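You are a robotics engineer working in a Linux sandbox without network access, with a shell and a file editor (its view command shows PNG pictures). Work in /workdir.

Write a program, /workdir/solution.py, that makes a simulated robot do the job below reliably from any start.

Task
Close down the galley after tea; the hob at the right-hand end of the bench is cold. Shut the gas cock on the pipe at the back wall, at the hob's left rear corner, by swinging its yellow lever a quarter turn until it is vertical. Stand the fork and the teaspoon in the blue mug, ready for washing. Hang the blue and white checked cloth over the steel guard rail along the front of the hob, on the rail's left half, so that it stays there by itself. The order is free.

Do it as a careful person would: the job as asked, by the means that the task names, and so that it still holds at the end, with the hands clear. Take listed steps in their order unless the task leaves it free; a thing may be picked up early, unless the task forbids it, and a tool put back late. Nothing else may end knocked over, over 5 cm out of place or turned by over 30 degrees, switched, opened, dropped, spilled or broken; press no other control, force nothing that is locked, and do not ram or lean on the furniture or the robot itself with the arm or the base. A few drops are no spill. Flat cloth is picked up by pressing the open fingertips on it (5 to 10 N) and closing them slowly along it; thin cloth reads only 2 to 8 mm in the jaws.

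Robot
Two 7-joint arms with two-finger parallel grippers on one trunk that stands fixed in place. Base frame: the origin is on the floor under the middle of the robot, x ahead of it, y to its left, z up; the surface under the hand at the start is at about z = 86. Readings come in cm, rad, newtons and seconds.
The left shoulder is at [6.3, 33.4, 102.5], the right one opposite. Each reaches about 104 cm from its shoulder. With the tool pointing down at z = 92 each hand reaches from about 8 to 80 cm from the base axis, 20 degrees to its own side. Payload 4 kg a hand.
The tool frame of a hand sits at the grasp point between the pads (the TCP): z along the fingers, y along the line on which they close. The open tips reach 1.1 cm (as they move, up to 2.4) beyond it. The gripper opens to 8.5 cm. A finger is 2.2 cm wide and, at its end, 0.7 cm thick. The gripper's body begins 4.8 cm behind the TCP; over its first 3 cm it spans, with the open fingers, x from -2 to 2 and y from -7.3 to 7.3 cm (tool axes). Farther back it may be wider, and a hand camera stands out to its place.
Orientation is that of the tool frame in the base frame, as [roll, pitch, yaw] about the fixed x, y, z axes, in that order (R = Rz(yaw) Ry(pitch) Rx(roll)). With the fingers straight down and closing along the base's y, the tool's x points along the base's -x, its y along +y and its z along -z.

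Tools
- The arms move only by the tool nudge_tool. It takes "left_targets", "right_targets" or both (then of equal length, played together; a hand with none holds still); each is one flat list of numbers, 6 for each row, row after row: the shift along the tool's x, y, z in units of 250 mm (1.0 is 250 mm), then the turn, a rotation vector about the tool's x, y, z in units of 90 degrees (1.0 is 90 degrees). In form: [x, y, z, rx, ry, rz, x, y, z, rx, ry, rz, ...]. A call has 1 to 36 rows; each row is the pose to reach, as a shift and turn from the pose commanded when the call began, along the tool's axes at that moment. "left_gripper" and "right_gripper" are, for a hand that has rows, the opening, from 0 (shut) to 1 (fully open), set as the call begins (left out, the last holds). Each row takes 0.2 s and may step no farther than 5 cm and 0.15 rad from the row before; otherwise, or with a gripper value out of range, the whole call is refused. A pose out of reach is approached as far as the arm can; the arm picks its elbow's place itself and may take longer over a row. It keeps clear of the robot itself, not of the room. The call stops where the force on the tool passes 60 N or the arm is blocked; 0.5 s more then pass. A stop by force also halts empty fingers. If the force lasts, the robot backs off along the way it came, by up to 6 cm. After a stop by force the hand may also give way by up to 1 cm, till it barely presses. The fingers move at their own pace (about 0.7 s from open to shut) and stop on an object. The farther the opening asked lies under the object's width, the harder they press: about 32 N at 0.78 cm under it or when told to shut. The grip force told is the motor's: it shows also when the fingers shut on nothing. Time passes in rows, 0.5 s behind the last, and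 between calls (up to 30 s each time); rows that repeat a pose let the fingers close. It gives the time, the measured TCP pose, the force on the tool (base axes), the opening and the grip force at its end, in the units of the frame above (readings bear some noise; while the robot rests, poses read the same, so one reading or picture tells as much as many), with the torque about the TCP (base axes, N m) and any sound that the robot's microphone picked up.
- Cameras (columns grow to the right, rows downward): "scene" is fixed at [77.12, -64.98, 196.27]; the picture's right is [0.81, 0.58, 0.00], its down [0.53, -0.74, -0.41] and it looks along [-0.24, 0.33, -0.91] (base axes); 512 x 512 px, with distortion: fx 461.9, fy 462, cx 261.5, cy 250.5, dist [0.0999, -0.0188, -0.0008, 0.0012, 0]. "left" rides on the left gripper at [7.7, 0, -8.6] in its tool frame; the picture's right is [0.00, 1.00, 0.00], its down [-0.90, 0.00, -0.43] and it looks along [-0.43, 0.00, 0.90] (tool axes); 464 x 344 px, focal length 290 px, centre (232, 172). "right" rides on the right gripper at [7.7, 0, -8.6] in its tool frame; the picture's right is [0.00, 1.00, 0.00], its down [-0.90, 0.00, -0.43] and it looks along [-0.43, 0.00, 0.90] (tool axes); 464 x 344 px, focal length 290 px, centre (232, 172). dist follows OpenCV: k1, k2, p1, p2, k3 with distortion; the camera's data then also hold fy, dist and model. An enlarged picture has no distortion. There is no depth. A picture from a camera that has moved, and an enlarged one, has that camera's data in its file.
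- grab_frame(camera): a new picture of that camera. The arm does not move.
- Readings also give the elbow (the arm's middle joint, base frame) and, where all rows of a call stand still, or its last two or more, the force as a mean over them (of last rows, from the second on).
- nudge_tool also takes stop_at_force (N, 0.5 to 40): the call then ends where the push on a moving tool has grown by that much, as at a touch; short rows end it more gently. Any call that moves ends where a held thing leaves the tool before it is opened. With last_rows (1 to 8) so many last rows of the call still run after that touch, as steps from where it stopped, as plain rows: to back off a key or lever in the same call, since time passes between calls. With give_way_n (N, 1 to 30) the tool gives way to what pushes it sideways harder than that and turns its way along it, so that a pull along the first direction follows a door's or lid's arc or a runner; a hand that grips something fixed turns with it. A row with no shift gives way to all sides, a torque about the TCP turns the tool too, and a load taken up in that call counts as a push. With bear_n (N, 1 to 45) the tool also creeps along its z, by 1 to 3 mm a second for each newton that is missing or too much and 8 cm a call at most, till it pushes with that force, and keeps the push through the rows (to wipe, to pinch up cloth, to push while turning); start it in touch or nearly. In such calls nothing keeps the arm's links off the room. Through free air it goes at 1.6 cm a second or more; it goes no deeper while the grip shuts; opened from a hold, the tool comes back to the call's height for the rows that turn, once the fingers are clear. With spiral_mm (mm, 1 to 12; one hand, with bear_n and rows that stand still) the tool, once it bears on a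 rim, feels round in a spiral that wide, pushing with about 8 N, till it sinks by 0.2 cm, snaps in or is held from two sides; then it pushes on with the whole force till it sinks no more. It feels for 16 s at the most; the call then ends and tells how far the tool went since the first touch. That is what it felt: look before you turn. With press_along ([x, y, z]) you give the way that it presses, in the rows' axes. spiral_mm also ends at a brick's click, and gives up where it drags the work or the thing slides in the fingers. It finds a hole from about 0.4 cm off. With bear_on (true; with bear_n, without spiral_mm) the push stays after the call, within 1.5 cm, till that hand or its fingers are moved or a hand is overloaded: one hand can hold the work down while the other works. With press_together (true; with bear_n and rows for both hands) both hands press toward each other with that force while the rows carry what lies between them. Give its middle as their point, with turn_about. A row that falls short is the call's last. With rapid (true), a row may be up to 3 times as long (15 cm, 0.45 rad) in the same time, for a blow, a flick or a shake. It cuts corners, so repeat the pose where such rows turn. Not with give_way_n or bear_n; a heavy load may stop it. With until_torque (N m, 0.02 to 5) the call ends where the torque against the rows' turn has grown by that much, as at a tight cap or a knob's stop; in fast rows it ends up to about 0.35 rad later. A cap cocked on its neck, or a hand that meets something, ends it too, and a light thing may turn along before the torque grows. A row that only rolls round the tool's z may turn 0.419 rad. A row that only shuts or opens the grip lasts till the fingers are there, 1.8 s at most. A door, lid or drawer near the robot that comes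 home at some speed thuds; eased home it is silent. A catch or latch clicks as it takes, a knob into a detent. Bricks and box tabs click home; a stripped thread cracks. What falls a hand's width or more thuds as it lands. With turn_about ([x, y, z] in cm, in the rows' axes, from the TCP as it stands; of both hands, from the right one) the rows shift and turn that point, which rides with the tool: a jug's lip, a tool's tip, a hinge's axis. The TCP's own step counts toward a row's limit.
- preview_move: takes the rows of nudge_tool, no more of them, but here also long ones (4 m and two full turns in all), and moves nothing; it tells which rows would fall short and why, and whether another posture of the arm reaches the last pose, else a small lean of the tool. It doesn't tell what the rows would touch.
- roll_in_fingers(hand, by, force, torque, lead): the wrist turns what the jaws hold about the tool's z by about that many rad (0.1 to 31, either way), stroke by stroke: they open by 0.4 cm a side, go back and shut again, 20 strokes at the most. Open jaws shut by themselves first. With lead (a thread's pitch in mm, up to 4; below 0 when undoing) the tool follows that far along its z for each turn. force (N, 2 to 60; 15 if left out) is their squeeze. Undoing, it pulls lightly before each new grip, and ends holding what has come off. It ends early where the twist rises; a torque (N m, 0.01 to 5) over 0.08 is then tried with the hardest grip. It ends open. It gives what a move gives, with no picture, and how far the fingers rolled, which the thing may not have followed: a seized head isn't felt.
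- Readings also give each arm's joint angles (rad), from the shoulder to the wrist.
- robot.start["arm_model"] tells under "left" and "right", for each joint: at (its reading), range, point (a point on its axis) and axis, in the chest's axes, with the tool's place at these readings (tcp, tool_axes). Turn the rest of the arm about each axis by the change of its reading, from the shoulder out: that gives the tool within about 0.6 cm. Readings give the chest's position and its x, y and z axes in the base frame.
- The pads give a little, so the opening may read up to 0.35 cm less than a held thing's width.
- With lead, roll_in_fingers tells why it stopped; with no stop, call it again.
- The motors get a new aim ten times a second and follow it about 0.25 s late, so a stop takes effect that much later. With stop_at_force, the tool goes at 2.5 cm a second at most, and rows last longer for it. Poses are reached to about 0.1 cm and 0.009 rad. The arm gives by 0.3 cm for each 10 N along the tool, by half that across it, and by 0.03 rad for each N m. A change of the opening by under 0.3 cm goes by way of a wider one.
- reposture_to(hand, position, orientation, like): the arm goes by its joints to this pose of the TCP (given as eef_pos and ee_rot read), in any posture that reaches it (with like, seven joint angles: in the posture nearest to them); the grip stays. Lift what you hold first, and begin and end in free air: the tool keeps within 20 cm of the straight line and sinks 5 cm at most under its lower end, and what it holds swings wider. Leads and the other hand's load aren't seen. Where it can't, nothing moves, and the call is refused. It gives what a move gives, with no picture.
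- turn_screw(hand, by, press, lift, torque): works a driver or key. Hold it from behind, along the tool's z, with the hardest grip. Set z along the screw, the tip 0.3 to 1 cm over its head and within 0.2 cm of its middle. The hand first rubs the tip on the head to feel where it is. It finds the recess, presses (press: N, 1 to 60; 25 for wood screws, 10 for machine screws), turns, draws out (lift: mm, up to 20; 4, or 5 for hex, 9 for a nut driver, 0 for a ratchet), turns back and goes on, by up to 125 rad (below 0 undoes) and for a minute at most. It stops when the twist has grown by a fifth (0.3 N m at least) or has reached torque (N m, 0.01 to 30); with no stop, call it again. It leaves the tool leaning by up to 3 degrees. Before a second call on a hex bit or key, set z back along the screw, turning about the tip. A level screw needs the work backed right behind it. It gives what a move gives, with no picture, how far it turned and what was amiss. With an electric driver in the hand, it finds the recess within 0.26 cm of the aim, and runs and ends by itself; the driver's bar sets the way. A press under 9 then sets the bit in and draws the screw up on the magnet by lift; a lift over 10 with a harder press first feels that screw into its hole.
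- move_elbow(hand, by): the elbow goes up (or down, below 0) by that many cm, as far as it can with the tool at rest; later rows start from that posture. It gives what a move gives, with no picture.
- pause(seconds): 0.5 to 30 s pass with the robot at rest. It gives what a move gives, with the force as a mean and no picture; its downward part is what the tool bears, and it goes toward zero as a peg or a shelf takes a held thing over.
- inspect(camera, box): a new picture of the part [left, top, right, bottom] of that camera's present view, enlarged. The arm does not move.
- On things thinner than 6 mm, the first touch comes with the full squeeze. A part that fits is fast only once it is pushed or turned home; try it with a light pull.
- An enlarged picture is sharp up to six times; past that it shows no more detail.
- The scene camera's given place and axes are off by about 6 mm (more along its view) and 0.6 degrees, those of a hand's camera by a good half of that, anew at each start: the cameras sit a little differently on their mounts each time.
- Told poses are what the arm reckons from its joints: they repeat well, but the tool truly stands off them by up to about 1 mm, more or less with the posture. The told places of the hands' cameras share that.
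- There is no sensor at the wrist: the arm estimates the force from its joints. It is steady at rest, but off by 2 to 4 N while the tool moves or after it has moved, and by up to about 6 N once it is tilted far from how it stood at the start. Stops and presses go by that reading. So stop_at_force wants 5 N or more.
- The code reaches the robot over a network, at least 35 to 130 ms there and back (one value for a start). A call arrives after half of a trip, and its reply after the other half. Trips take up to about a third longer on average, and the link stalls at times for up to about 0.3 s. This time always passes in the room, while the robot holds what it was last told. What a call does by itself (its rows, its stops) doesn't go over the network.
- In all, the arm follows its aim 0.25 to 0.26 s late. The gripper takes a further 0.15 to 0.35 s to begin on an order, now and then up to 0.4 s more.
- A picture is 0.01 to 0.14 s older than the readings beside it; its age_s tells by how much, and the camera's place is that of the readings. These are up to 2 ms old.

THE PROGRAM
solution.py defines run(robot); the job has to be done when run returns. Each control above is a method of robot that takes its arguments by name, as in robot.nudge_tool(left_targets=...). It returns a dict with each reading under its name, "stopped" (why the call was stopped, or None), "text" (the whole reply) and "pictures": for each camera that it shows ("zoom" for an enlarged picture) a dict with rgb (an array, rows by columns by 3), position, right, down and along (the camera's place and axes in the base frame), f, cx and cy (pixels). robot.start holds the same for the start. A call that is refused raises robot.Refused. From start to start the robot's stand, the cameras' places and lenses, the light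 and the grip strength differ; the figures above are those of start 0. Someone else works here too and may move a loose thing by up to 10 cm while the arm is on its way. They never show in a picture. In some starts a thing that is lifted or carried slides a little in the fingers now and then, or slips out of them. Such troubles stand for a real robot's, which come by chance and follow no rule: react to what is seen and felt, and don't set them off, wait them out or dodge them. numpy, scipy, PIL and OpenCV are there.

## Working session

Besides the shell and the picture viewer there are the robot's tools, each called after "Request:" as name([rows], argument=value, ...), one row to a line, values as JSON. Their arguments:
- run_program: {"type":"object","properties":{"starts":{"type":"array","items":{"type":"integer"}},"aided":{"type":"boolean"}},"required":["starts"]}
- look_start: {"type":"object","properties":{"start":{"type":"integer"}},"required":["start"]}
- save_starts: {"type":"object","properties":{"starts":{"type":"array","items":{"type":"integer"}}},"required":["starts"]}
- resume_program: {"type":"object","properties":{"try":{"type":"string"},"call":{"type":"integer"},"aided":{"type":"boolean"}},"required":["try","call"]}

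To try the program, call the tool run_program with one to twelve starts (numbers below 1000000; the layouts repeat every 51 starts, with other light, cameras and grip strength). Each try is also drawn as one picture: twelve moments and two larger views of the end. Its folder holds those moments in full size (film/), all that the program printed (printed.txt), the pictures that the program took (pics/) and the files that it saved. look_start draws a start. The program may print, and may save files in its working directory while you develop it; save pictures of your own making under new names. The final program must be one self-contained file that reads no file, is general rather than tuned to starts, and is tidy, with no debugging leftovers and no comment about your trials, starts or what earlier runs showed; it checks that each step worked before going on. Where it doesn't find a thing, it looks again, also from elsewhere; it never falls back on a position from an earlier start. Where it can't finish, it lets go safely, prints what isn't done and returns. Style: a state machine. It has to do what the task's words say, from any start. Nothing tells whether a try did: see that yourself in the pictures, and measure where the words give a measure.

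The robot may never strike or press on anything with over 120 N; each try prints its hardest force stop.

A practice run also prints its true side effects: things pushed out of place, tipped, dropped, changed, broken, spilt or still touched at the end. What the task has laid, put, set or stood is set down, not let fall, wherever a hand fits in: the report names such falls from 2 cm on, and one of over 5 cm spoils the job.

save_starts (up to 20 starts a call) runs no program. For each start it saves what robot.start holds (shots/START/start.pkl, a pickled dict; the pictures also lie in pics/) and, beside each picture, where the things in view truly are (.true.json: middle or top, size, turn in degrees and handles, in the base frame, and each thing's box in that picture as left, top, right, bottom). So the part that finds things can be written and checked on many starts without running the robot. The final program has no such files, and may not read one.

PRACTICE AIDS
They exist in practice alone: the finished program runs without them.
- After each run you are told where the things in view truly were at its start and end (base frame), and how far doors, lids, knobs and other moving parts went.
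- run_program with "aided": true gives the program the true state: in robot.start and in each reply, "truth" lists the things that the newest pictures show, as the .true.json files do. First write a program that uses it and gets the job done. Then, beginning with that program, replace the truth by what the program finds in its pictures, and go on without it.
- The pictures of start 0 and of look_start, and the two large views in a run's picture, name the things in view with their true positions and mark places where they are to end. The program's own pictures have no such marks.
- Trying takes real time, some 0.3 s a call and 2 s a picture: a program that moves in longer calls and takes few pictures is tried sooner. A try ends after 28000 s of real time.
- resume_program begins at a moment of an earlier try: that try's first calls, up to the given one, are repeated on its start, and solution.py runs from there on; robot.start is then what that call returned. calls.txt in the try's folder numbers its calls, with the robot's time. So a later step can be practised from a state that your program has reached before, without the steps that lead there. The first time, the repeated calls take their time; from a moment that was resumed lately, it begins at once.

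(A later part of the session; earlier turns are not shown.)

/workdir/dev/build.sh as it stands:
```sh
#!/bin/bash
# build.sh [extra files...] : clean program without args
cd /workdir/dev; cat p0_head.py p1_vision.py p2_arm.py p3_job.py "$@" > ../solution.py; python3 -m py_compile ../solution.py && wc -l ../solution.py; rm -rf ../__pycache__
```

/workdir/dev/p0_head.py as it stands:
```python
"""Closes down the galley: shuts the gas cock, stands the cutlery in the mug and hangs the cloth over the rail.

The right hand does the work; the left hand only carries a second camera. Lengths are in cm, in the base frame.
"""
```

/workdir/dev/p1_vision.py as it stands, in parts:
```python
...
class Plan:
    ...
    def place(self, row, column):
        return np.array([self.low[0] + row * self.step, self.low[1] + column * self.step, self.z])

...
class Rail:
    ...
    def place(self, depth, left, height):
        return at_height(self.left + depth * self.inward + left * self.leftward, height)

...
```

```bash
cd /workdir; sed -n 420,480p dev/p3_job.py; cat dev/hook.py dev/resume_base.py dev/r1.py; cat runs/013_start12/log.txt | head -70
```

```text
        if not len(offsets) or np.linalg.norm(offsets, axis=1).min() > 3 or (offsets @ self.edge).max() > 3.5:
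            return self.recover
        self.touch_bench()
        for opening in (0.5, 0.3, 0.1, 0.0):
            self.right.grip(opening, bear_n=7)
        if not self.take_hold(widest=2.5):
            self.right.grip(0.7)
            return self.recover
        return self.carry_cloth

    def carry_cloth(self):
        """Lifts the cloth, takes it round the rail's corner to the middle of its left half, and sees how it hangs."""
        position, rotation = self.right.position, self.facing(0, 0)
        depth, left = self.rail.depth_and_left(position)
        self.carry((position + 10 * UP - 3 * self.edge, self.right.rotation), step=2)
        if left > 5 or depth > 0:
            self.carry((self.rail.place(0, max(left - 4, 12), 26), rotation), (self.rail.place(-5.8, 10, 26), rotation), step=2)
        self.carry((at_height(self.rail.at(0.24) - 5.8 * self.rail.inward, 26), rotation), step=2)
        self.last_seen[CLOTH] = self.right.position
        for place in ((20, 48, 34), (12, 40, 32), (6, 44, 36)):
            self.left.travel(*camera_pose(self.rail.place(*place), at_height(self.rail.at(0.24), 14)))
            self.hang = hanging_length(self.left.look(), self.right.position - FINGER * UP)
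            if self.hang and self.right.position[2] - FINGER - self.hang > BENCH + 1.5:
                return self.drape_cloth
            if self.hang:
                self.right.shift(6 * UP, step=2)
        return self.put_down

    def drape_cloth(self):
        """Draws the cloth over the rail until its weight is shared between both sides, and lets it down."""
        top, inward, radius = self.rail.at(0.24) + 0.5 * UP, self.rail.inward, 0.445 * self.hang
        arc = [top + radius * (math.sin(angle) * inward + math.cos(angle) * UP) + FINGER * UP for angle in np.radians(range(0, 91, 15))]
        self.right.follow([(point, self.right.rotation) for point in [arc[0] - 4.3 * inward - 0.8 * UP] + arc], step=1)
        down = [top + max(0.72 * radius, 4) * inward - 0.5 * UP, top + 4 * inward - 1.5 * UP]
        self.right.follow([(point, self.right.rotation) for point in down], step=0.5, touch=10)
        self.right.release(0.4)
        self.right.shift(18 * UP + inward, step=1.5)
        return self.check_cloth

    def check_cloth(self):
        self.right.grip(1.0)
        for depth, lift in ((1, 12), (8, -3)):
            views = []
            for left in (3, -3):
                self.right.move(at_height(self.rail.at(0.24) + depth * self.rail.inward + left * self.rail.leftward, 27), self.facing(0, lift))
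                views.append(self.right.look())
            share = cloth_over_rail(views, self.rail)
            if share and 0.05 < share < 0.42:
                self.done.add(CLOTH)
                break
        return self.choose


def run(robot):
    Job(robot).work()


# ================= development hook (not part of the final program)
import pickle, traceback, time, functools
np.set_printoptions(precision=2, suppress=True, linewidth=200)
_T, _P, _S = [], [], {}
def _say(*a): _T.append(' '.join(str(x) for x in a))
def _wrapf(name):
    f = globals()[name]
    def g(*a, **k):
        t = time.process_time(); r = f(*a, **k)
        s = r
        if name == 'find_cutlery': s = [(p.end[:2], round(p.degrees), round(p.length, 1)) for p in r]
        if name == 'retrace_handle' and r: s = (r.end[:2], round(r.degrees, 1))
        if name == 'find_checks': s = (len(r), r.min(0)[:2], r.max(0)[:2]) if len(r) else 0
        if name == 'find_lever' and r: s = (r.hub, r.tip, round(r.width, 2))
        _say('    ', name, s, '%.1fs' % (time.process_time() - t))
        return r
    globals()[name] = g
for _n in ('find_rail', 'find_mug', 'find_lever', 'find_cutlery', 'retrace_handle', 'held_handle', 'new_handle', 'hanging_length', 'cloth_over_rail', 'find_checks'): _wrapf(_n)
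def _wrapm(name):
    f = getattr(Job, name)
    def g(self, *a, **k):
        _S['job'] = self
        if name != 'retrace_handle': _S['state'] = name; _say('STATE', name, 't', _S.get('clock'), 'call', _S.get('calls'), self.chore if name in ('find_piece',) else '')
        r = f(self, *a, **k)
        return r
    setattr(Job, name, g)
for _n in ('survey choose not_found recover put_down finish find_cock swing_lever leave_cock find_piece hover_over_piece grasp_piece carry_piece aim_piece '
           'stand_piece check_piece find_cloth pinch_cloth carry_cloth drape_cloth check_cloth').split():
    if hasattr(Job, _n): _wrapm(_n)
class _Spy:
    def __init__(self, robot): self._r = robot; self.start = robot.start; self.Refused = robot.Refused
    def __getattr__(self, name):
        f = getattr(self._r, name)
        def g(**k):
            _S['calls'] = _S.get('calls', 0) + 1
            try: r = f(**k)
            except self.Refused as e:
                _say('  REFUSED', name, e); raise
            _S['clock'] = r.get('clock', _S.get('clock'))
            if name == 'grab_frame':
                job = _S['job']; side = k['camera']
                _P.append((_S.get('state'), side, r['pictures'][side], getattr(job, side).opening, job.right.measured, r.get('truth')))
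                _say('  pic', len(_P) - 1, side)
            elif name in ('nudge_tool', 'reposture_to'):
                side = k.get('hand') or ('left' if 'left_targets' in k else 'right')
                _say('  ', name[:5], side[0], r[side + '_eef_pos'], 'o', r[side + '_opening'], 'F', r[side + '_wrist_force'], 'el', r[side + '_elbow'][2],
                     {a: b for a, b in k.items() if a in ('stop_at_force', 'bear_n')} or '', (r['stopped'] or '').replace('the force on the tool changed by as much as was asked', 'TOUCH').split(';')[0])
            return r
        return g
_run = run
def run(robot):
    try: _run(_Spy(robot))
    except Exception: _say(traceback.format_exc()); print(traceback.format_exc())
    pickle.dump(_P, open('log.pkl', 'wb')); open('log.txt', 'w').write('\n'.join(_T) + '\n')


_MODEL = {'left': {'at': [0.65851, 0.55659, -0.00209, 0.56601, 0.0007, 2.01708, 2.48168], 'range': [[-3.05433, 3.05433], [-2.19911, 2.19911], [-3.05433, 3.05433], [0.03491, 2.53073], [-3.05433, 3.05433], [-2.04204, 2.04204], [-3.05433, 3.05433]], 'point': [[6.0, 33.0, -12.84], [6.33, 33.42, 0.0], [15.51, 27.13, 17.86], [23.91, 19.82, 35.73], [38.36, 7.81, 44.76], [45.89, 1.94, 49.35], [45.9, 1.9, 32.61]], 'axis': [[0.0, 0.0, -1.0], [0.6119, 0.7909, 0.0], [0.4178, -0.3233, 0.8491], [0.6133, 0.7899, -0.0011], [0.7121, -0.5523, 0.4334], [0.6131, 0.79, -0.0004], [0.0013, -0.0015, -1.0]], 'slides': [False, False, False, False, False, False, False], 'tcp': [45.92, 1.88, 18.4], 'tool_axes': [[-1.0, 0.0, -0.0013], [0.0, 1.0, -0.0016], [0.0013, -0.0015, -1.0]]}, 'right': {'at': [-1.29678, 0.37891, -1.95163, 1.38213, 0.36914, 1.88461, 2.57995], 'range': [[-3.05433, 3.05433], [-2.19911, 2.19911], [-3.05433, 3.05433], [0.03491, 2.53073], [-3.05433, 3.05433], [-2.04204, 2.04204], [-3.05433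, 3.05433]], 'point': [[6.0, -33.0, -12.84], [5.48, -33.15, 0.0], [6.97, -40.81, 19.55], [8.7, -47.84, 39.31], [25.1, -36.81, 45.98], [33.62, -31.43, 49.25], [33.62, -31.41, 32.51]], 'axis': [[0.0, 0.0, 1.0], [0.9627, 0.2706, 0.0], [-0.1001, 0.3561, -0.9291], [-0.5912, 0.7298, 0.3434], [-0.8048, -0.5065, -0.3094], [-0.5327, 0.8463, 0.0002], [-0.0005, -0.0006, 1.0]], 'slides': [False, False, False, False, False, False, False], 'tcp': [33.62, -31.4, 18.3], 'tool_axes': [[-1.0, -0.0001, -0.0005], [-0.0001, 1.0, 0.0006], [0.0005, 0.0006, -1.0]]}}
_init = Job.__init__
def _resume(self, robot):
    robot.start = dict(robot.start); robot.start.setdefault('arm_model', _MODEL)
    _init(self, robot)
    dy = _DY
    self.rail = Rail(np.array([38.17, -36.46 + dy, 93.96]), np.array([37.87, -83.96 + dy, 93.96]))
    self.mug = Mug(np.array([84.3, -24.2 + dy, 93.5]), 4.42)
    self.done = set(_DONE); self.survey = lambda: _FIRST(self)
Job.__init__ = _resume
_DY=0; _DONE=[COCK,FORK,CLOTH]
def _FIRST(self): return self.choose
stub 3.2 tilt 0 z 88.24 open 0.88 -> ok open 0.88 tilt 3
stub 5.0 tilt 5 z 88.23 open 0.76 -> ok open 0.76 tilt 5
stub 6.5 tilt 5 z 88.25 open 0.68 -> ok open 0.68 tilt 1
stub 3.2 tilt 0 z 88.25 open 0.88 -> ok open 0.88 tilt 3
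stub 5.0 tilt 5 z 88.25 open 0.76 -> ok open 0.76 tilt 5
stub 6.5 tilt 5 z 88.25 open 0.68 -> ok open 0.68 tilt 2
stub 3.2 tilt 0 z 88.26 open 0.88 -> carry open 0.00 
stub 5.0 tilt 0 z 88.26 open 0.76 -> ok open 0.76 tilt 2
stub 6.5 tilt 0 z 88.25 open 0.68 -> carry open 0.00 
stub 3.2 tilt 13 z 88.27 open 0.88 -> ok open 0.88 tilt 7
stub 5.0 tilt 13 z 88.25 open 0.76 -> ok open 0.76 tilt 13
stub 6.5 tilt 13 z 88.25 open 0.68 -> ok open 0.68 tilt 13
stub 3.2 tilt 13 z 88.26 open 0.88 -> ok open 0.88 tilt 13
stub 5.0 tilt 13 z 88.24 open 0.80 -> carry open 0.00 
stub 6.5 tilt 18 z 88.26 open 0.68 -> ok open 0.68 tilt 8
```

```bash
cd /workdir; cat dev/p1_vision.py
```

```text
import math
from contextlib import suppress
from dataclasses import dataclass

import cv2
import numpy as np
from scipy import ndimage, optimize, spatial
from scipy.sparse import csgraph
from scipy.spatial.transform import Rotation

BENCH = 86.0
UP = np.array([0.0, 0.0, 1.0])
CAMERA_PLACE = np.array([7.7, 0.0, -8.6])
CAMERA_AXES = np.array([[0.0, 1.0, 0.0], [-0.902, 0.0, -0.431], [-0.431, 0.0, 0.902]])


def unit(v):
    v = np.asarray(v, float)
    return v / np.linalg.norm(v)


def level(degrees):
    """The horizontal unit vector with that heading."""
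    return np.array([math.cos(math.radians(degrees)), math.sin(math.radians(degrees)), 0.0])


def heading(v):
    return math.degrees(math.atan2(v[1], v[0]))


def at_height(point, height):
    """The point over or under the given one at that height above the bench."""
    return np.array([point[0], point[1], BENCH + height])


def disc(size):
    size = int(round(size)) | 1
    return cv2.getStructuringElement(cv2.MORPH_ELLIPSE, (size, size))


def blur(image, sigma):
    return cv2.GaussianBlur(image, (0, 0), sigma)


class View:
    """One picture of a hand camera, with the camera's geometry."""

    def __init__(self, picture, opening):
        self.rgb = np.asarray(picture["rgb"], np.float32)
        self.log = np.log(blur(self.rgb, 0.6) + 8.0)
        self.shade = self.log.mean(2)
        self.origin = np.asarray(picture["position"], float)
        self.axes = np.array([picture["right"], picture["down"], picture["along"]], float)
        self.focal = float(picture["f"])
        self.centre = np.array([picture["cx"], picture["cy"]], float)
        self.clear = self._beside_fingers(opening)

    def _pixels(self, local):
        return self.centre + self.focal * local[..., :2] / np.maximum(local[..., 2:], 0.1)

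    def _beside_fingers(self, opening):
        """Mask of the pixels that the hand's own fingers do not hide."""
        mask = np.ones(self.rgb.shape[:2], np.uint8)
        gap, tip = opening / 2, 2.8 - 1.3 * (opening / 8.5) ** 2
        finger = ((1.3, gap - 0.3, gap + 1.3, tip), (1.5, gap - 0.2, gap + 2.2, tip - 4.5))
        linkage = ((1.6, gap - 0.1, gap + 3.6, tip - 4.2), (2.2, gap - 0.1, 7.5, -6.0))
        for side in (-1, 1):
            for part in (finger, linkage):
                corners = np.array([[sx * x, side * y, z] for x, y0, y1, z in part for sx in (-1, 1) for y in (y0, y1)])
                pixels = self._pixels((corners - CAMERA_PLACE) @ CAMERA_AXES.T)
                cv2.fillConvexPoly(mask, cv2.convexHull(pixels.round().astype(np.int32)), 0)
        return mask.astype(np.float32)

    def project(self, points):
        return self._pixels((np.asarray(points, float) - self.origin) @ self.axes.T)

    def ray(self, pixel):
        return unit(np.append((np.asarray(pixel, float) - self.centre) / self.focal, 1.0) @ self.axes)

    def sample(self, image, points):
        """The image's values where the points appear, and which of the points are in sight."""
        shape = np.shape(points)[:-1]
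        pixels = (self.project(points) - 0.5).astype(np.float32).reshape(-1, shape[-1], 2)
        values = cv2.remap(image, pixels, None, cv2.INTER_LINEAR, borderMode=cv2.BORDER_REPLICATE)
        seen = cv2.remap(self.clear, pixels, None, cv2.INTER_LINEAR) > 0.99
        return values.reshape(shape + image.shape[2:]), seen.reshape(shape)

    def on_level(self, pixel, z):
        ray = self.ray(pixel)
        return self.origin + ray * (z - self.origin[2]) / min(ray[2], -0.2)


class Plan:
    """A regular grid on a level plane, onto which pictures are rectified. Rows run along x, columns along y."""

    def __init__(self, low, high, z, step):
        self.low, self.z, self.step = np.asarray(low[:2], float), z, step
        x, y = np.meshgrid(np.arange(low[0], high[0], step), np.arange(low[1], high[1], step), indexing="ij")
        self.points = np.dstack([x, y, np.full_like(x, z)])

    @classmethod
    def under(cls, view, z, step, reach=36.0):
        """The part of the plane that the view shows well."""
        height, width = view.rgb.shape[:2]
        corners = np.array([view.on_level((u, v), z) for u in (0, width) for v in (0, height)])
        middle = view.on_level(view.centre, z)
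        return cls(np.maximum(corners.min(0), middle - reach), np.minimum(corners.max(0), middle + reach), z, step)

    def place(self, row, column):
        return np.array([self.low[0] + row * self.step, self.low[1] + column * self.step, self.z])

    def sample(self, image, points):
        cells = ((points[..., :2] - self.low) / self.step).astype(np.float32)
        return cv2.remap(image.astype(np.float32), cells[..., 1], cells[..., 0], cv2.INTER_LINEAR)


def peaks(score, spacing, floor, count):
    """Cells of the highest local maxima of a map."""
    rows, columns = np.nonzero((score >= ndimage.maximum_filter(score, spacing)) & (score > floor))
    order = np.argsort(-score[rows, columns])[:count]
    return list(zip(rows[order], columns[order]))


def run_around(flags, index, gap):
    """First and last index of the run of set flags at the index, bridging short gaps."""
    bridged = ndimage.binary_closing(flags, np.ones(gap + 1)) | flags
    labels, _ = ndimage.label(bridged)
    if not labels[index]:
        return None
    members = np.nonzero(labels == labels[index])[0]
    return members[0], members[-1]


# ---------------------------------------------------------------- cutlery

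@dataclass
class Piece:
    """A piece of cutlery that lies on the bench: its handle's end, the heading toward its head, its length."""

    end: np.ndarray
    degrees: float
    length: float

    @property
    def along(self):
        return level(self.degrees)

    @property
    def middle(self):
        return self.at(self.length / 2)

    def at(self, s, t=0.0):
        """The points that lie s along the piece from the handle's end and t to its side."""
        return self.end + np.multiply.outer(s, self.along) + np.multiply.outer(t, level(self.degrees + 90))

    def patch(self, first, last, offsets, count=12):
        return self.at(*np.meshgrid(np.linspace(first, last, count), offsets))

    def parts(self):
        """The end, three stretches of handle, the head, its two shoulders and the tip: the patch of each and those beside it."""
        core, wide, length = np.array([-0.2, 0, 0.2]), np.linspace(-1, 1, 5), self.length
        cuts, head, neck = np.linspace(0.3, length - 5, 4), (length - 3.6, length - 1.6), (length - 10, length - 8)
        return [(self.patch(0, 0.8, core), [self.patch(-1.1, -0.3, core), self.patch(-2.5, -0.3, core)]),
                *((self.patch(*stretch, core), [self.patch(*stretch, core + side) for side in (-1.5, 1.5)]) for stretch in zip(cuts, cuts[1:])),
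                (self.patch(*head, wide), [self.patch(length - 4, length, core + side) for side in (-2.4, 2.4)]),
                *((self.patch(*head, core + side), [self.patch(*neck, core + 1.2 * side)]) for side in (-0.9, 0.9)),
                (self.patch(length - 0.9, length, wide / 2), [self.patch(length + 0.3, length + 1.2, wide / 2)])]


class Marks:
    """How strongly each spot of the bench stands out, from 0 to 1, in a shade that ignores blue checks; 0.5 if unknown."""

    WEIGHTS = np.array([2, 2, 2, 2, 2, 1, 1, 2]) / 14

    def __init__(self, view, rail):
        self.plan = Plan.under(view, BENCH + 0.8, 0.15)
        unchecked = view.log[..., 2] + np.interp(blueness(view), (0, 0.11, 0.5, 0.85), (0, 0.1, 0.27, 0.3)).astype(np.float32)
        shade, seen = view.sample(unchecked, self.plan.points)
        shade = shade[tuple(ndimage.distance_transform_edt(~seen, return_distances=False, return_indices=True))]
        ground = cv2.medianBlur(np.clip((shade - 2) * 64 + 0.5, 0, 255).astype(np.uint8), 41).astype(np.float32) / 64 + 2
        edges = cv2.morphologyEx(shade, cv2.MORPH_GRADIENT, disc(3))
        ink = np.maximum(0.8 * edges, np.minimum(np.abs(shade - blur(ground, 2)), cv2.dilate(edges, disc(7))))
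        ink = np.clip((cv2.morphologyEx(ink, cv2.MORPH_CLOSE, disc(3)) - 0.08) / 0.35, 0, 1)
        share = (rail.left[2] - self.plan.z) / (view.origin[2] - self.plan.z)
        hob = rail.encloses(self.plan.points) | rail.encloses(self.plan.points + share * (view.origin - self.plan.points), margin=0.8)
        pale = ground > np.percentile(ground[seen], 90) - 1.0
        depth, _ = rail.depth_and_left(self.plan.points)
        self.ink = blur(np.where(seen & pale & ~hob & (depth > -14) & (depth < 62), ink, 0.5).astype(np.float32), 1.0)

    def contrasts(self, piece):
        def mean(patch):
            return self.plan.sample(self.ink, patch).mean()

        return np.array([mean(inside) - np.mean([mean(patch) for patch in beside]) for inside, beside in piece.parts()])

    def guesses(self, length, count=4):
        """The poses in which a piece of this length best matches the marks."""
        ink, step, half = cv2.resize(self.ink, None, fx=0.5, fy=0.5, interpolation=cv2.INTER_AREA), 2 * self.plan.step, 45
        headings, scores = np.arange(0, 360, 5), []
        for degrees in headings:
            kernel = np.zeros((2 * half + 1, 2 * half + 1), np.float32)
            for weight, (inside, beside) in zip(self.WEIGHTS, Piece(-length / 2 * level(degrees), degrees, length).parts()):
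                for share, patch in [(1, inside)] + [(-1 / len(beside), patch) for patch in beside]:
                    cells = np.round(patch[..., :2].reshape(-1, 2) / step + half).astype(int)
                    np.add.at(kernel, tuple(cells.T), weight * share / len(cells))
            scores.append(cv2.filter2D(ink, -1, kernel, borderType=cv2.BORDER_REPLICATE))
        middles = self.plan.points[:2 * ink.shape[0]:2, :2 * ink.shape[1]:2]
        best, turn = np.max(scores, 0), headings[np.argmax(scores, 0)]
        return [Piece(middles[cell] - length / 2 * level(turn[cell]), turn[cell], length) for cell in peaks(best, 11, 0.25, count)]

    def fit(self, piece, weights=WEIGHTS):
        """The piece moved a little, to where it matches the marks best."""
        def varied(change):
            return Piece(piece.at(change[0], change[1]), piece.degrees + math.degrees((change[2] - change[1]) / piece.length),
                         piece.length + change[3] - change[0])

        def misfit(change):
            return 0.01 * (change[3] - change[0]) ** 2 - weights @ self.contrasts(varied(change))

        options = {"initial_simplex": np.vstack([np.zeros(4), 0.4 * np.eye(4)]), "xatol": 0.03, "fatol": 0.003}
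        return varied(optimize.minimize(misfit, np.zeros(4), method="Nelder-Mead", options=options).x)


def find_cutlery(view, rail):
    """The pieces of cutlery that lie on the bench."""
    marks, found = Marks(view, rail), []
    for length in (19, 14):
        for piece in map(marks.fit, marks.guesses(length)):
            contrasts = marks.contrasts(piece)
            is_new = all(np.linalg.norm(piece.middle - other.middle) > 4.5 for other in found)
            if is_new and contrasts.min() > 0.22 and marks.WEIGHTS @ contrasts > 0.68:
                found.append(piece)
    return found


def retrace_handle(view, rail, piece):
    """The piece, corrected by a close view of its handle; None if the handle is no longer about there."""
    marks = Marks(view, rail)
    seen = marks.fit(piece, np.array([1, 1, 1, 0.5, 0, 0, 0, 0]) / 3.5)
    stayed = np.linalg.norm(seen.end - piece.end) < 1.6 and abs(seen.degrees - piece.degrees) < 8
    return Piece(seen.end, seen.degrees, piece.length) if stayed and marks.contrasts(seen)[:2].min() > 0.3 else None


# ---------------------------------------------------------------- cloth

def blueness(view):
    """Blue against red, from the picture's own white."""
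    blue = view.log[..., 2] - view.log[..., 0]
    light = view.log.min(2)
    return blue - np.median(blue[light >= np.percentile(light, 65)])


def check_dots(view, points, step):
    """The largest group of the cloth's dark blue squares, as points of the given grid."""
    colours, seen = view.sample(np.dstack([blueness(view), view.log[..., 0]]), points)
    colours = blur(colours, 0.35 / step)
    shifts = [np.round(level(degrees)[:2] * 1.1 / step).astype(int) for degrees in range(0, 360, 45)]
    around = np.array([np.roll(colours, shift, (0, 1)) for shift in shifts])
    (blue, red), (blue_around, red_around) = np.moveaxis(colours, -1, 0), np.moveaxis(around, -1, 0)
    rise = blue - ((blue_around[:4] + blue_around[4:]) / 2).max(0)
    rise *= (blue > 0.1) & (blue > blue_around.max(0)) & (red < np.median(red_around, 0)) & ndimage.binary_erosion(seen, iterations=3)
    dots = np.array([points[cell] for cell in peaks(rise, int(1.6 / step), 0.06, 200)]).reshape(-1, 3)
    if not len(dots):
        return dots
    _, groups = csgraph.connected_components(spatial.distance_matrix(dots, dots) < 4.7)
    return dots[groups == np.argmax(np.bincount(groups))]


def find_checks(view, height):
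    """The cloth's dark squares, taken to lie at that height above the bench."""
    plan = Plan.under(view, BENCH + height, 0.2)
    return check_dots(view, plan.points, plan.step)


# ---------------------------------------------------------------- guard rail

@dataclass
class Rail:
    """The front guard rail. Places in the galley are given from its left end: a depth, a way to the left, a height."""

    left: np.ndarray
    right: np.ndarray

    @property
    def leftward(self):
        return unit(self.left - self.right)

    @property
    def inward(self):
        return np.cross(self.leftward, UP)

    def at(self, share):
        return self.left + share * (self.right - self.left)

    def place(self, depth, left, height):
        return at_height(self.left + depth * self.inward + left * self.leftward, height)

    def depth_and_left(self, points):
        return (points - self.left) @ self.inward, (points - self.left) @ self.leftward

    def encloses(self, points, margin=0.0):
        depth, left = self.depth_and_left(points)
        return (depth > -margin) & (left < margin)

    def distance(self, points):
        """From the nearest of the points to the front rail or to the side rail that runs back from its left end."""
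        depth, left = self.depth_and_left(points)
        aside = np.minimum(np.hypot(depth, np.maximum(left, 0)), np.hypot(left, np.minimum(depth, 0)))
        return float(np.hypot(aside, points[:, 2] - self.left[2]).min())


def bar_strength(views, points, step):
    """Evidence, common to all views that see the place, for a thin bar running along the grid's rows."""
    maps, sights = [], []
    for view in views:
        shade, seen = view.sample(view.shade, points)
        edges = np.minimum(np.abs(np.gradient(cv2.blur(shade, (int(1.5 / step), 1)), axis=0)) / step, 1.5)
        maps.append(np.where(seen, cv2.blur(edges, (1, int(1.3 / step) | 1)), np.inf))
        sights.append(seen)
    enough = np.sum(sights, 0) >= 2
    common = np.where(enough, np.min(maps, 0), 0).astype(np.float32)
    wide, reach = cv2.blur(common, (1, int(1.5 / step) | 1)), int(2.2 / step)
    return common - (np.roll(wide, reach, 0) + np.roll(wide, -reach, 0)) / 2, enough


def find_rail(views):
    """The long level bar that runs across in front of the robot, well above the bench."""
    step = 0.25
    feet = np.array([view.on_level(view.centre, BENCH) for view in views])
    low, high = feet.min(0) - (14, 28, 0), feet.max(0) + (14, 28, 0)
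    best = (0, None, None)
    for z in np.arange(BENCH + 5.5, BENCH + 14, 0.75):
        plan = Plan(low, high, z, step)
        strength, _ = bar_strength(views, plan.points, step)
        rows, columns = strength.shape
        for slope in np.arange(-0.2, 0.201, 0.0125):
            shear = np.array([[1, 0, 0], [slope, 1, -slope * columns / 2]])
            sums = cv2.warpAffine(strength, shear, (columns, rows), flags=cv2.INTER_LINEAR | cv2.WARP_INVERSE_MAP).sum(1)
            if sums.max() > best[0]:
                best = (sums.max(), plan.place(np.argmax(sums), columns / 2), unit([slope, 1, 0]))
    _, point, along = best
    if point is None:
        return None
    s, t = np.arange(-60, 60, step), np.arange(-4, 4.01, step)

    def profile(shift):
        direction = unit(along + [shift[2] / 40, 0, 0])
        middle = point + [shift[0] + shift[1] * lean, 0, shift[1]]
        strip = middle + t[:, None, None] * np.cross(direction, UP) + s[None, :, None] * direction
        strength, enough = bar_strength(views, strip, step)
        return strength[len(t) // 2 - 1:len(t) // 2 + 2].mean(0), enough[len(t) // 2], strip[len(t) // 2]

    sight = np.mean([view.origin for view in views], 0) - point
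    lean = sight[0] / sight[2]
    fit = optimize.minimize(lambda shift: -profile(shift)[0].sum(), np.zeros(3), method="Nelder-Mead",
                            options={"initial_simplex": np.vstack([np.zeros(3), np.diag([0.2, 0.6, 0.3])]), "xatol": 0.03, "fatol": 0.1})
    strength, enough, line = profile(fit.x)
    smooth = ndimage.uniform_filter1d(strength, int(20 / step))
    present = ndimage.binary_opening(strength > 0.25 * smooth.max(), np.ones(int(1.5 / step)))
    run = run_around(present, np.argmax(smooth), int(9 / step))
    if smooth.max() < 0.2 or run is None or (run[1] - run[0]) * step < 30:
        return None
    if not enough[max(run[0] - 8, 0):run[1] + 9].all():
        return None
    return Rail(line[run[1]], line[run[0]])


# ---------------------------------------------------------------- mug

@dataclass
class Mug:
    rim: np.ndarray
    radius: float

    @property
    def foot(self):
        return at_height(self.rim, 0)


CIRCLE = np.array([level(degrees) for degrees in range(0, 360, 6)])


def mug_colours(view, blue, mug):
    """How well the view shows a blue wall under this rim and a pale inside; None if it does not show them."""
    facing = heading(view.origin - mug.rim)
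    wall = np.array([[mug.foot + 0.88 * mug.radius * level(facing + turn) + share * (mug.rim - mug.foot)
                      for turn in range(-50, 51, 10)] for share in np.linspace(0.15, 0.8, 6)])
    outside, seen = view.sample(blue, wall)
    inside, seen_inside = view.sample(blue, mug.rim + 0.6 * mug.radius * CIRCLE)
    if seen.mean() < 0.5 or seen_inside.mean() < 0.5:
        return None
    return float((outside[seen] > 0.17).mean() * (inside[seen_inside] < 0.17).mean())


def find_mug(views, known=None):
    """The upright blue mug, by its dark rim. Its size takes two views; one does where the size is known."""
    step = 0.25
    ridges = [np.minimum(blur(cv2.morphologyEx(view.shade, cv2.MORPH_BLACKHAT, disc(13)), 1.0), 0.6) for view in views]
    blues = [blueness(view) for view in views]
    heights = [known.rim[2]] if known else np.arange(BENCH + 6, BENCH + 12.1, 0.6)
    radii = [known.radius] if known else np.arange(3.2, 5.3, 0.4)
    needed = 1 if known else 2
    feet = np.array([view.on_level(view.centre, BENCH + 8) for view in views])
    distance = np.hypot(*np.mgrid[-28:29, -28:29]) * step
    guesses = []
    for z in heights:
        plan = Plan(feet.min(0) - 26, feet.max(0) + 26, z, step)
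        samples = [view.sample(ridge, plan.points) for view, ridge in zip(views, ridges)]
        count = np.sum([seen for _, seen in samples], 0)
        mean = (np.sum([value * seen for value, seen in samples], 0) / np.maximum(count, needed)).astype(np.float32)
        for radius in radii:
            ring, sides = np.abs(distance - radius) < 0.25, np.abs(np.abs(distance - radius) - 0.9) < 0.25
            score = cv2.filter2D(mean, -1, (ring / ring.sum() - sides / sides.sum()).astype(np.float32))
            guesses += [(score[cell], Mug(plan.place(*cell), radius)) for cell in peaks(score, 17, 0.06, 4)]

    def rim_strength(mug):
        samples = [view.sample(ridge, mug.rim + mug.radius * CIRCLE) for view, ridge in zip(views, ridges)]
        return [value[seen].mean() for value, seen in samples if seen.mean() > 0.6]

    def merit(mug):
        colours = [c for c in (mug_colours(view, blue, mug) for view, blue in zip(views, blues)) if c is not None]
        return np.mean(colours) if len(colours) >= needed else 0.0

    rated = [(strength * merit(mug), mug) for strength, mug in sorted(guesses, key=lambda guess: -guess[0])[:80]]
    if not rated:
        return None
    first = max(rated, key=lambda guess: guess[0])[1]

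    def varied(change):
        change = np.pad(change, (0, 4 - len(change)))
        return Mug(first.rim + change[:3], first.radius + change[3])

    free = 2 if known else 4
    fit = optimize.minimize(lambda change: -sum(rim_strength(varied(change))), np.zeros(free), method="Nelder-Mead",
                            options={"initial_simplex": np.vstack([np.zeros(free), 0.25 * np.eye(free)]), "xatol": 0.02})
    mug = varied(fit.x)
    strengths = rim_strength(mug)
    return mug if len(strengths) >= needed and np.mean(strengths) > 0.2 and merit(mug) > 0.55 else None


# ---------------------------------------------------------------- gas cock

@dataclass
class Lever:
    hub: np.ndarray
    tip: np.ndarray
    width: float

    @property
    def length(self):
        return float(np.linalg.norm(self.tip - self.hub))

    @property
    def along(self):
        return unit(self.tip - self.hub)

    @property
    def middle(self):
        return (self.hub + self.tip) / 2


def yellow_bars(view):
    """Plain yellow bars in the picture: the pixels of both ends, the width, and the brass seen round each end."""
    yellow = (view.log @ np.array([-1, 2, -1], np.float32)) * view.clear
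    yellow[view.log[..., 0] < view.log[..., 1] - 0.25] = 0
    labels, count = ndimage.label(yellow > 0.45)
    rows, columns = np.indices(yellow.shape)
    bars = []
    for label in 1 + np.nonzero(np.bincount(labels.ravel(), minlength=2)[1:] > 80)[0]:
        blob = (labels == label) & (yellow > 0.5 * np.percentile(yellow[labels == label], 75))
        pixels = np.column_stack([columns[blob], rows[blob]]).astype(np.float32)
        inlying = np.ones(len(pixels), bool)
        for _ in range(4):
            ux, uy, x, y = cv2.fitLine(pixels[inlying], cv2.DIST_L1, 0, 0.01, 0.01).ravel()
            s, t = (pixels - (x, y)) @ (ux, uy), (pixels - (x, y)) @ (-uy, ux)
            sections = np.bincount((s - s.min()).astype(int))
            width = float(np.median(sections))
            inlying = np.abs(t) < 0.6 * width
        filled = np.nonzero(np.bincount((s[inlying] - s.min()).astype(int)) > 0.5 * width)[0]
        if not len(filled) or not 3.2 < (filled[-1] - filled[0]) / max(width, 1) < 8 or inlying.mean() < 0.7:
            continue
        ends = np.array([(x, y) + (s.min() + k) * np.array([ux, uy]) for k in (filled[0] - 0.5, filled[-1] + 1)])
        if not ndimage.binary_erosion(view.clear, iterations=3)[blob].all():
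            continue
        beside = np.abs((columns - x) * -uy + (rows - y) * ux) > 0.8 * width
        brass = [float(np.clip(yellow - 0.15, 0, 0.4)[beside & (np.hypot(columns - u, rows - v) < 2 * width)].sum()) for u, v in ends]
        bars.append((ends + 0.5, width, np.array(brass) / width ** 2))
    return bars


def crossing(views, pixels):
    """The point nearest to the pixels' rays, and how far they pass from it."""
    across = [np.eye(3) - np.outer(ray, ray) for ray in (view.ray(pixel) for view, pixel in zip(views, pixels))]
    point = np.linalg.solve(sum(across), sum(a @ view.origin for a, view in zip(across, views)))
    return point, max(np.linalg.norm(a @ (point - view.origin)) for a, view in zip(across, views))


def find_lever(first, second):
    """The cock's yellow lever, from two views."""
    best, least = None, 1.0
    for ends, width, brass in yellow_bars(first):
        for others, _, other_brass in yellow_bars(second):
            if (ends[1] - ends[0]) @ (others[1] - others[0]) < 0:
                others, other_brass = others[::-1], other_brass[::-1]
            middle, miss = crossing((first, second), (ends.mean(0), others.mean(0)))
            points = [crossing((first, second), pair)[0] for pair in zip(ends, others)]
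            hub = int(np.argmax(brass + other_brass))
            depth = (middle - first.origin) @ first.axes[2]
            lever = Lever(points[hub], points[1 - hub], width * depth / first.focal)
            if miss < least and depth > 5 and 5 < lever.length < 14 and middle[2] > BENCH + 5:
                best, least = lever, miss
    return best


# ---------------------------------------------------------------- changes between two pictures

def fine_change(before, after):
    """What is new and thin in the second of two pictures from one place; soft shadows and exposure drop out."""
    change = blur(after.log - before.log, 0.6)
    soft = cv2.medianBlur(np.clip(change * 60 + 128.5, 0, 255).astype(np.uint8), 17).astype(np.float32)
    change = np.abs(change - (soft - 128) / 60).max(2)
    return np.clip(change - 1.5 * np.median(change), 0, 0.3)


def held_handle(before, after, pinch, tool, stub, length):
    """How a held handle lies in the tool's x-z plane: its pivot in degrees and the stub that juts out behind."""
    change = fine_change(before, after)
    reach = np.concatenate([np.arange(0.4 - stub, -1.5, 0.15), np.arange(2.0, 0.65 * length - stub, 0.15)])
    offsets, pivots = np.arange(-1.8, 1.81, 0.1), np.arange(-40, 41)

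    def evidence(degrees, reach):
        along = -math.cos(math.radians(degrees)) * tool[:, 0] + math.sin(math.radians(degrees)) * tool[:, 2]
        values, _ = after.sample(change, pinch + offsets[:, None, None] * tool[:, 2] + reach[None, :, None] * along)
        return values[7:-7] - (values[:-14] + values[14:]) / 2

    scores = np.array([evidence(degrees, reach).mean(1) for degrees in pivots])
    turn, offset = np.unravel_index(np.argmax(scores), scores.shape)
    if scores.max() < 0.06:
        return None
    behind = np.arange(1.2, stub + 3, 0.1)
    rows = evidence(pivots[turn], -behind)[max(offset - 3, 0):offset + 4].max(0)
    last = np.argmax(np.cumsum(rows - 0.4 * scores.max()))
    return float(pivots[turn]), float(behind[last])


def new_handle(before, after, mug):
    """How plainly the second picture shows a new handle that leans on the mug's rim from inside."""
    change = fine_change(before, after)
    best = 0.0
    for outward in CIRCLE:
        for run in (0.9, 1.2, 1.5):
            along = unit(run * mug.radius * outward + mug.rim - mug.foot)
            aside = unit(np.cross(along, mug.rim - after.origin))
            line = mug.rim + 0.9 * mug.radius * outward + np.arange(-2.5, 3.0, 0.15)[:, None] * along
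            values, _ = after.sample(change, line + np.arange(-1.6, 1.61, 0.1)[:, None, None] * aside)
            best = max(best, float((values[9:-9] - (values[:-18] + values[18:]) / 2).mean(1).max()))
    return best


def hanging_length(view, pinch):
    """How far a pinched cloth hangs down."""
    aside = unit(np.cross(UP, pinch - view.origin))
    points = pinch - np.arange(0, 38, 0.2)[:, None, None] * UP + np.arange(-14, 14, 0.2)[None, :, None] * aside
    depths = np.sort(pinch[2] - check_dots(view, points, 0.2)[:, 2])
    return float(min(depths[-1], depths[-3] + 2.0)) if len(depths) >= 5 else None


def cloth_over_rail(views, rail):
    """Where the cloth hangs over the rail, as a share of the rail's length; None if it does not.

    The two views stand a little apart along the rail, so that the checks agree only at their true height.
    """
    dots = np.vstack([find_checks(view, rail.left[2] - 2 - BENCH) for view in views])
    if len(dots) < 8:
        return None
    span = rail.right - rail.left
    share, depths = float(np.median((dots - rail.left) @ span / (span @ span))), (dots - rail.left) @ rail.inward
    patch = rail.at(share) + np.arange(-1.5, 1.6, 0.2)[:, None, None] * rail.inward + np.arange(-6, 6.1, 0.2)[None, :, None] * unit(span)
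    blues = [blueness(view) for view in views]

    def agreement(z):
        patterns = [view.sample(blue, patch + (z - rail.left[2]) * UP)[0] for view, blue in zip(views, blues)]
        return np.corrcoef([(pattern - cv2.blur(pattern, (15, 1))).ravel() for pattern in patterns])[0, 1]

    height = max(np.arange(BENCH, rail.left[2] + 4, 0.5), key=agreement)
    on_top = height > rail.left[2] - 1.5 and agreement(height) > 0.6
    return share if on_top and depths.min() < -0.8 and depths.max() > 0.8 else None
```

```bash
cd /workdir; dev/build.sh; cat dev/exp6.py; head -60 runs/013_start5/log.txt
```

```text
1221 ../solution.py


def run(robot):
    out=[]
    R=Arm(robot,'right',(0,1.4,0)); L=Arm(robot,'left',(1.3,-1,-1))
    def truth():
        t=robot.grab_frame(camera='right')['truth']; t=t['things'] if isinstance(t,dict) else t
        return next((x for x in t if x['name']=='teaspoon'),None)
    L.travel(np.array([45,28,118.]),aim(0,20))
    R.travel(np.array([31,-38,116.]),aim(0,10)); home=np.array(truth()['centre'])+[-0.5,-2,0]
    R.travel(at_height(home+[0,3,0],14),aim(90))
    try:
      for k,stub in enumerate([3.2,5.0,6.5]*5):
        t=truth()
        if t is None: out.append('gone'); break
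        u=level(t['yaw']); g=np.array(t['centre'])-u*(7-stub)
        R.move(at_height(g,3.6),aim(heading(-u)),grip=0.4)
        R.move(at_height(g,1),step=0.4,touch=7); z=R.position[2]
        R.grip(0); o=R.opening; R.holding=True; stage='lift'; t2=None
        try:
            R.shift(3*UP,step=1); stage='carry'
            back=at_height(home+[0,7-stub,0],5.5)
            R.follow([(back+[0,dy,dz],aim(90)) for dy,dz in ((0,0),(5,1),(-3,0),(5,1),(0,0))],step=2); stage='hold'
            R.grip(0); t2=truth(); R.grip(0); stage='down'
            R.move(at_height(back,2.5),step=.5); stage='ok'
        except Slipped: pass
        out.append(f"stub {stub} tilt {t['tilt']} z {z:.2f} open {o:.2f} -> {stage} open {R.opening:.2f} "+(f"tilt {t2['tilt']}" if t2 else ''))
        R.release(0.4)
        with suppress(Hindered): R.shift(UP)
        R.move(at_height(home+[0,3,0],12),aim(90))
    except Exception as e: out.append(repr(e))
    open('log.txt','w').write('\n'.join(out)+'\n')
stub 3.2 tilt 0 z 89.62 open 0.00 -> lift open 0.00 
stub 5.0 tilt 18 z 88.30 open 0.77 -> ok open 0.77 tilt 18
stub 6.5 tilt 18 z 88.33 open 0.66 -> ok open 0.66 tilt 2
stub 3.2 tilt 0 z 88.28 open 0.88 -> ok open 0.88 tilt 0
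stub 5.0 tilt 0 z 88.29 open 0.77 -> ok open 0.77 tilt 1
stub 6.5 tilt 0 z 88.28 open 0.66 -> ok open 0.66 tilt 1
stub 3.2 tilt 0 z 88.29 open 0.88 -> ok open 0.88 tilt 0
stub 5.0 tilt 0 z 88.30 open 0.77 -> ok open 0.77 tilt 2
stub 6.5 tilt 0 z 88.30 open 0.66 -> ok open 0.66 tilt 0
stub 3.2 tilt 0 z 88.30 open 0.88 -> ok open 0.88 tilt 3
stub 5.0 tilt 5 z 88.28 open 0.77 -> ok open 0.77 tilt 5
stub 6.5 tilt 5 z 88.29 open 0.66 -> ok open 0.66 tilt 5
stub 3.2 tilt 5 z 88.30 open 0.88 -> ok open 0.88 tilt 5
stub 5.0 tilt 0 z 88.30 open 0.77 -> ok open 0.77 tilt 2
stub 6.5 tilt 0 z 88.29 open 0.66 -> ok open 0.66 tilt 0
```

Request:
run_program(starts=[100,101])

```text
start 100: the program ran to its end; ended at 286 s after 147 calls; force stops 0; side effects: none; picture: runs/014_start100/film.png
truly, at the start (base frame, cm): gas cock middle [94.4, -39.8, 105.0], turned to 90.0 degrees (shut 0.0, open 90.0); fork middle [63.0, -15.0, 87.1], turned -90.0 degrees; mug blue top [84.0, -19.0, 86.4], turned -90.0 degrees; teaspoon middle [31.0, -40.0, 86.7], turned -90.0 degrees; dish cloth middle [40.0, -12.9, 86.2], its own corners [[28.4, -0.9, 86.3], [28.2, -24.6, 86.1], [51.9, -24.3, 86.1], [51.9, -2.0, 86.1]], 97% lying open; cereal bowl middle [62.0, 8.5, 89.4], turned -90.0 degrees; kitchen scale tare button middle [54.4, 26.5, 87.9], slid to -0.0 (shut 0.0, open 0.2)
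truly, at the end (base frame, cm): gas cock middle [94.4, -37.0, 107.7], turned to -0.0 degrees (shut 0.0, open 90.0); fork middle [86.5, -17.3, 93.6], turned -146.0 degrees; teaspoon middle [85.0, -18.9, 91.9], turned -146.0 degrees; dish cloth middle [37.6, -42.9, 90.5], its own corners [[35.2, -40.3, 86.2], [31.8, -47.0, 86.2], [40.2, -50.8, 87.8], [37.1, -41.7, 86.3]], 31% lying open; cereal bowl middle [62.0, 8.5, 89.4], turned -90.0 degrees; funnel middle [81.5, 12.0, 92.2], turned -90.0 degrees; kitchen scale middle [63.0, 32.0, 86.9], turned -90.0 degrees; spray bottle trigger middle [91.7, 4.4, 108.5], turned to -0.0 degrees (shut 0.0, open 20.0); milk pan middle [52.5, -68.2, 95.7], turned 180.0 degrees; flask cup middle [94.0, 12.0, 109.2], turned -90.0 degrees; lid middle [94.0, 21.5, 107.0], turned -90.0 degrees; vacuum flask middle [94.0, 12.0, 98.6], turned -90.0 degrees; spray bottle middle [93.0, 1.0, 99.5], turned -70.0 degrees; measuring jug middle [43.0, 43.5, 93.2], turned -90.0 degrees
truly, parts that move: gas cock turns from 0 (shut) to 90 (open) degrees: 90 at the start, -0 to 90 on the way, -0 at the end; kitchen scale tare button slides from 0 (shut) to 2 (open) mm: -0 at the start, -0 to -0 on the way, -0 at the end; hob front left knob turns from 0 (shut) to 160 (open) degrees: 0 at the start, 0 to 0 on the way, 0 at the end; galley light switch turns from 0 (shut) to 40 (open) degrees: 0 at the start, 0 to 0 on the way, 0 at the end; water pump switch turns from 0 (shut) to 40 (open) degrees: 40 at the start, 40 to 40 on the way, 40 at the end; spray bottle trigger turns from 0 (shut) to 20 (open) degrees: -0 at the start, -0 to -0 on the way, -0 at the end; dial turns from 0 (shut) to 355 (open) degrees: 0 at the start, 0 to 0 on the way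, 0 at the end
Done: shutting the gas cock
Done: standing the fork in the mug
Done: standing the teaspoon in the mug
Done: hanging the cloth over the rail

start 101: the program ran to its end; ended at 276 s after 141 calls; force stops 0; side effects: none; picture: runs/014_start101/film.png
truly, at the start (base frame, cm): gas cock middle [94.4, -39.8, 105.0], turned to 90.0 degrees (shut 0.0, open 90.0); fork middle [63.0, -15.0, 87.1], turned -90.0 degrees; mug blue top [84.0, -19.0, 86.4], turned -90.0 degrees; teaspoon middle [31.0, -40.0, 86.7], turned -90.0 degrees; dish cloth middle [40.0, -12.9, 86.2], its own corners [[28.4, -0.9, 86.3], [28.2, -24.6, 86.1], [51.9, -24.3, 86.1], [51.9, -2.0, 86.1]], 97% lying open; cereal bowl middle [62.0, 8.5, 89.4], turned -90.0 degrees; kitchen scale tare button middle [54.4, 26.5, 87.9], slid to -0.0 (shut 0.0, open 0.2)
truly, at the end (base frame, cm): gas cock middle [94.4, -37.0, 107.7], turned to -0.0 degrees (shut 0.0, open 90.0); fork middle [85.9, -17.7, 93.6], turned -145.0 degrees; mug blue top [83.3, -19.6, 86.4], turned -90.0 degrees; teaspoon middle [84.6, -19.3, 91.8], turned -153.0 degrees; dish cloth middle [37.6, -42.9, 90.9], its own corners [[34.8, -42.2, 86.1], [31.5, -45.5, 86.2], [37.9, -48.6, 88.1], [36.6, -39.5, 87.9]], 25% lying open; cereal bowl middle [62.0, 8.5, 89.4], turned -90.0 degrees; funnel middle [81.5, 12.0, 92.2], turned -90.0 degrees; kitchen scale middle [63.0, 32.0, 86.9], turned -90.0 degrees; spray bottle trigger middle [91.7, 4.4, 108.5], turned to -0.0 degrees (shut 0.0, open 20.0); milk pan middle [52.5, -68.2, 95.7], turned 180.0 degrees; flask cup middle [94.0, 12.0, 109.2], turned -90.0 degrees; lid middle [94.0, 21.5, 107.0], turned -90.0 degrees; vacuum flask middle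 [94.0, 12.0, 98.6], turned -90.0 degrees; spray bottle middle [93.0, 1.0, 99.5], turned -70.0 degrees; measuring jug middle [43.0, 43.5, 93.2], turned -90.0 degrees
truly, parts that move: gas cock turns from 0 (shut) to 90 (open) degrees: 90 at the start, -0 to 90 on the way, -0 at the end; kitchen scale tare button slides from 0 (shut) to 2 (open) mm: -0 at the start, -0 to -0 on the way, -0 at the end; hob front left knob turns from 0 (shut) to 160 (open) degrees: 0 at the start, 0 to 0 on the way, 0 at the end; galley light switch turns from 0 (shut) to 40 (open) degrees: 0 at the start, 0 to 0 on the way, 0 at the end; water pump switch turns from 0 (shut) to 40 (open) degrees: 40 at the start, 40 to 40 on the way, 40 at the end; spray bottle trigger turns from 0 (shut) to 20 (open) degrees: -0 at the start, -0 to -0 on the way, -0 at the end; dial turns from 0 (shut) to 355 (open) degrees: 0 at the start, 0 to 0 on the way, 0 at the end
Done: shutting the gas cock
Done: standing the fork in the mug
Done: standing the teaspoon in the mug
Done: hanging the cloth over the rail
```

View /workdir/runs/014_start100/film.png

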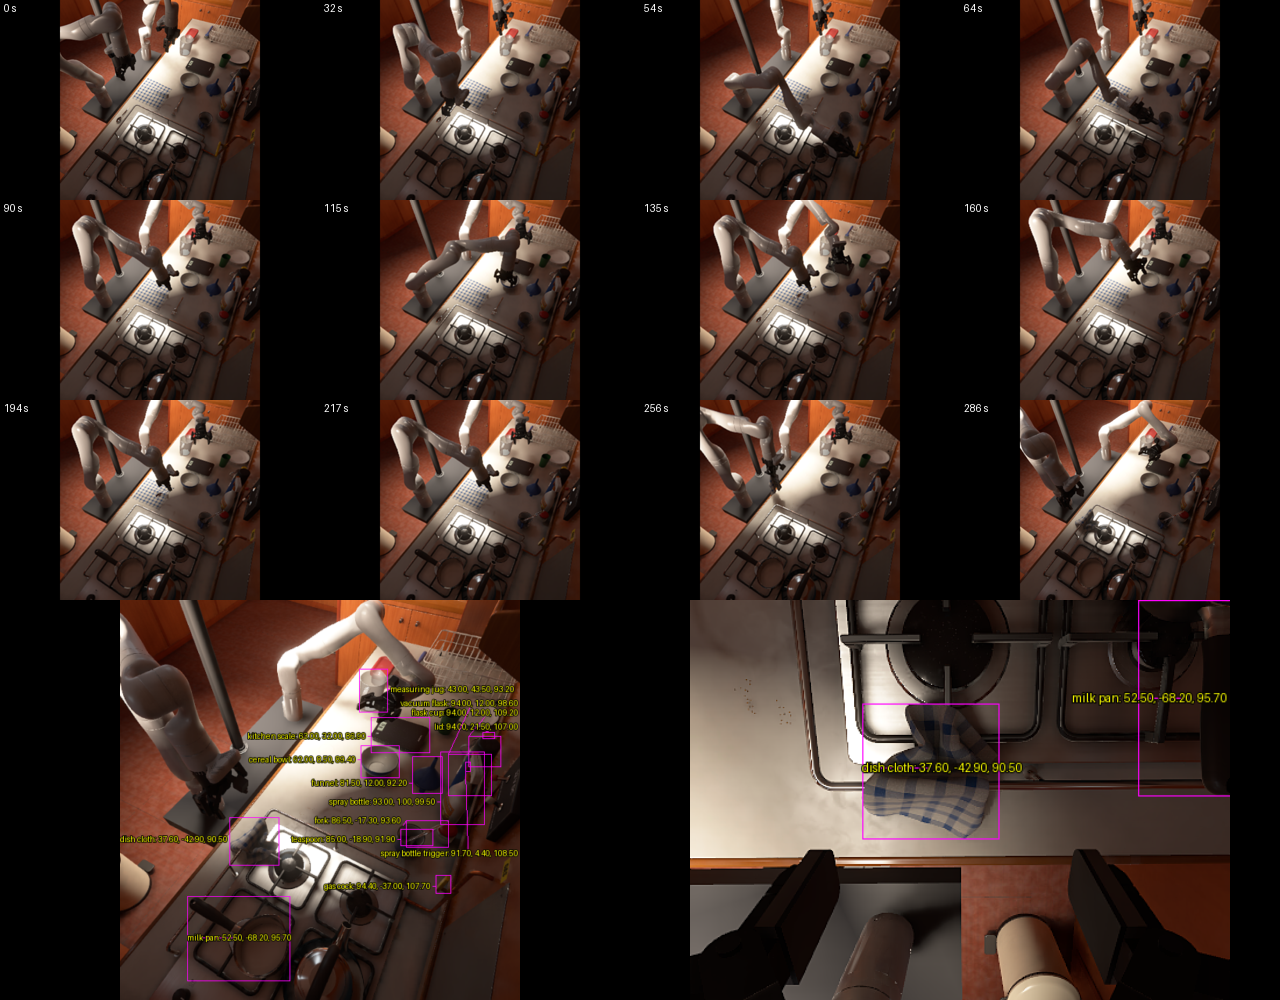

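```bash
cd /workdir; ls runs/014_start100 runs/014_start100/film; cp solution.py dev/solution_v1.py
```

```text
runs/014_start100:
calls.txt
film
film.png
pics
printed.txt
solution.py

runs/014_start100/film:
00_0s.png
01_32s.png
02_54s.png
03_64s.png
04_90s.png
05_115s.png
06_135s.png
07_160s.png
08_194s.png
09_217s.png
10_256s.png
11_286s.png
```

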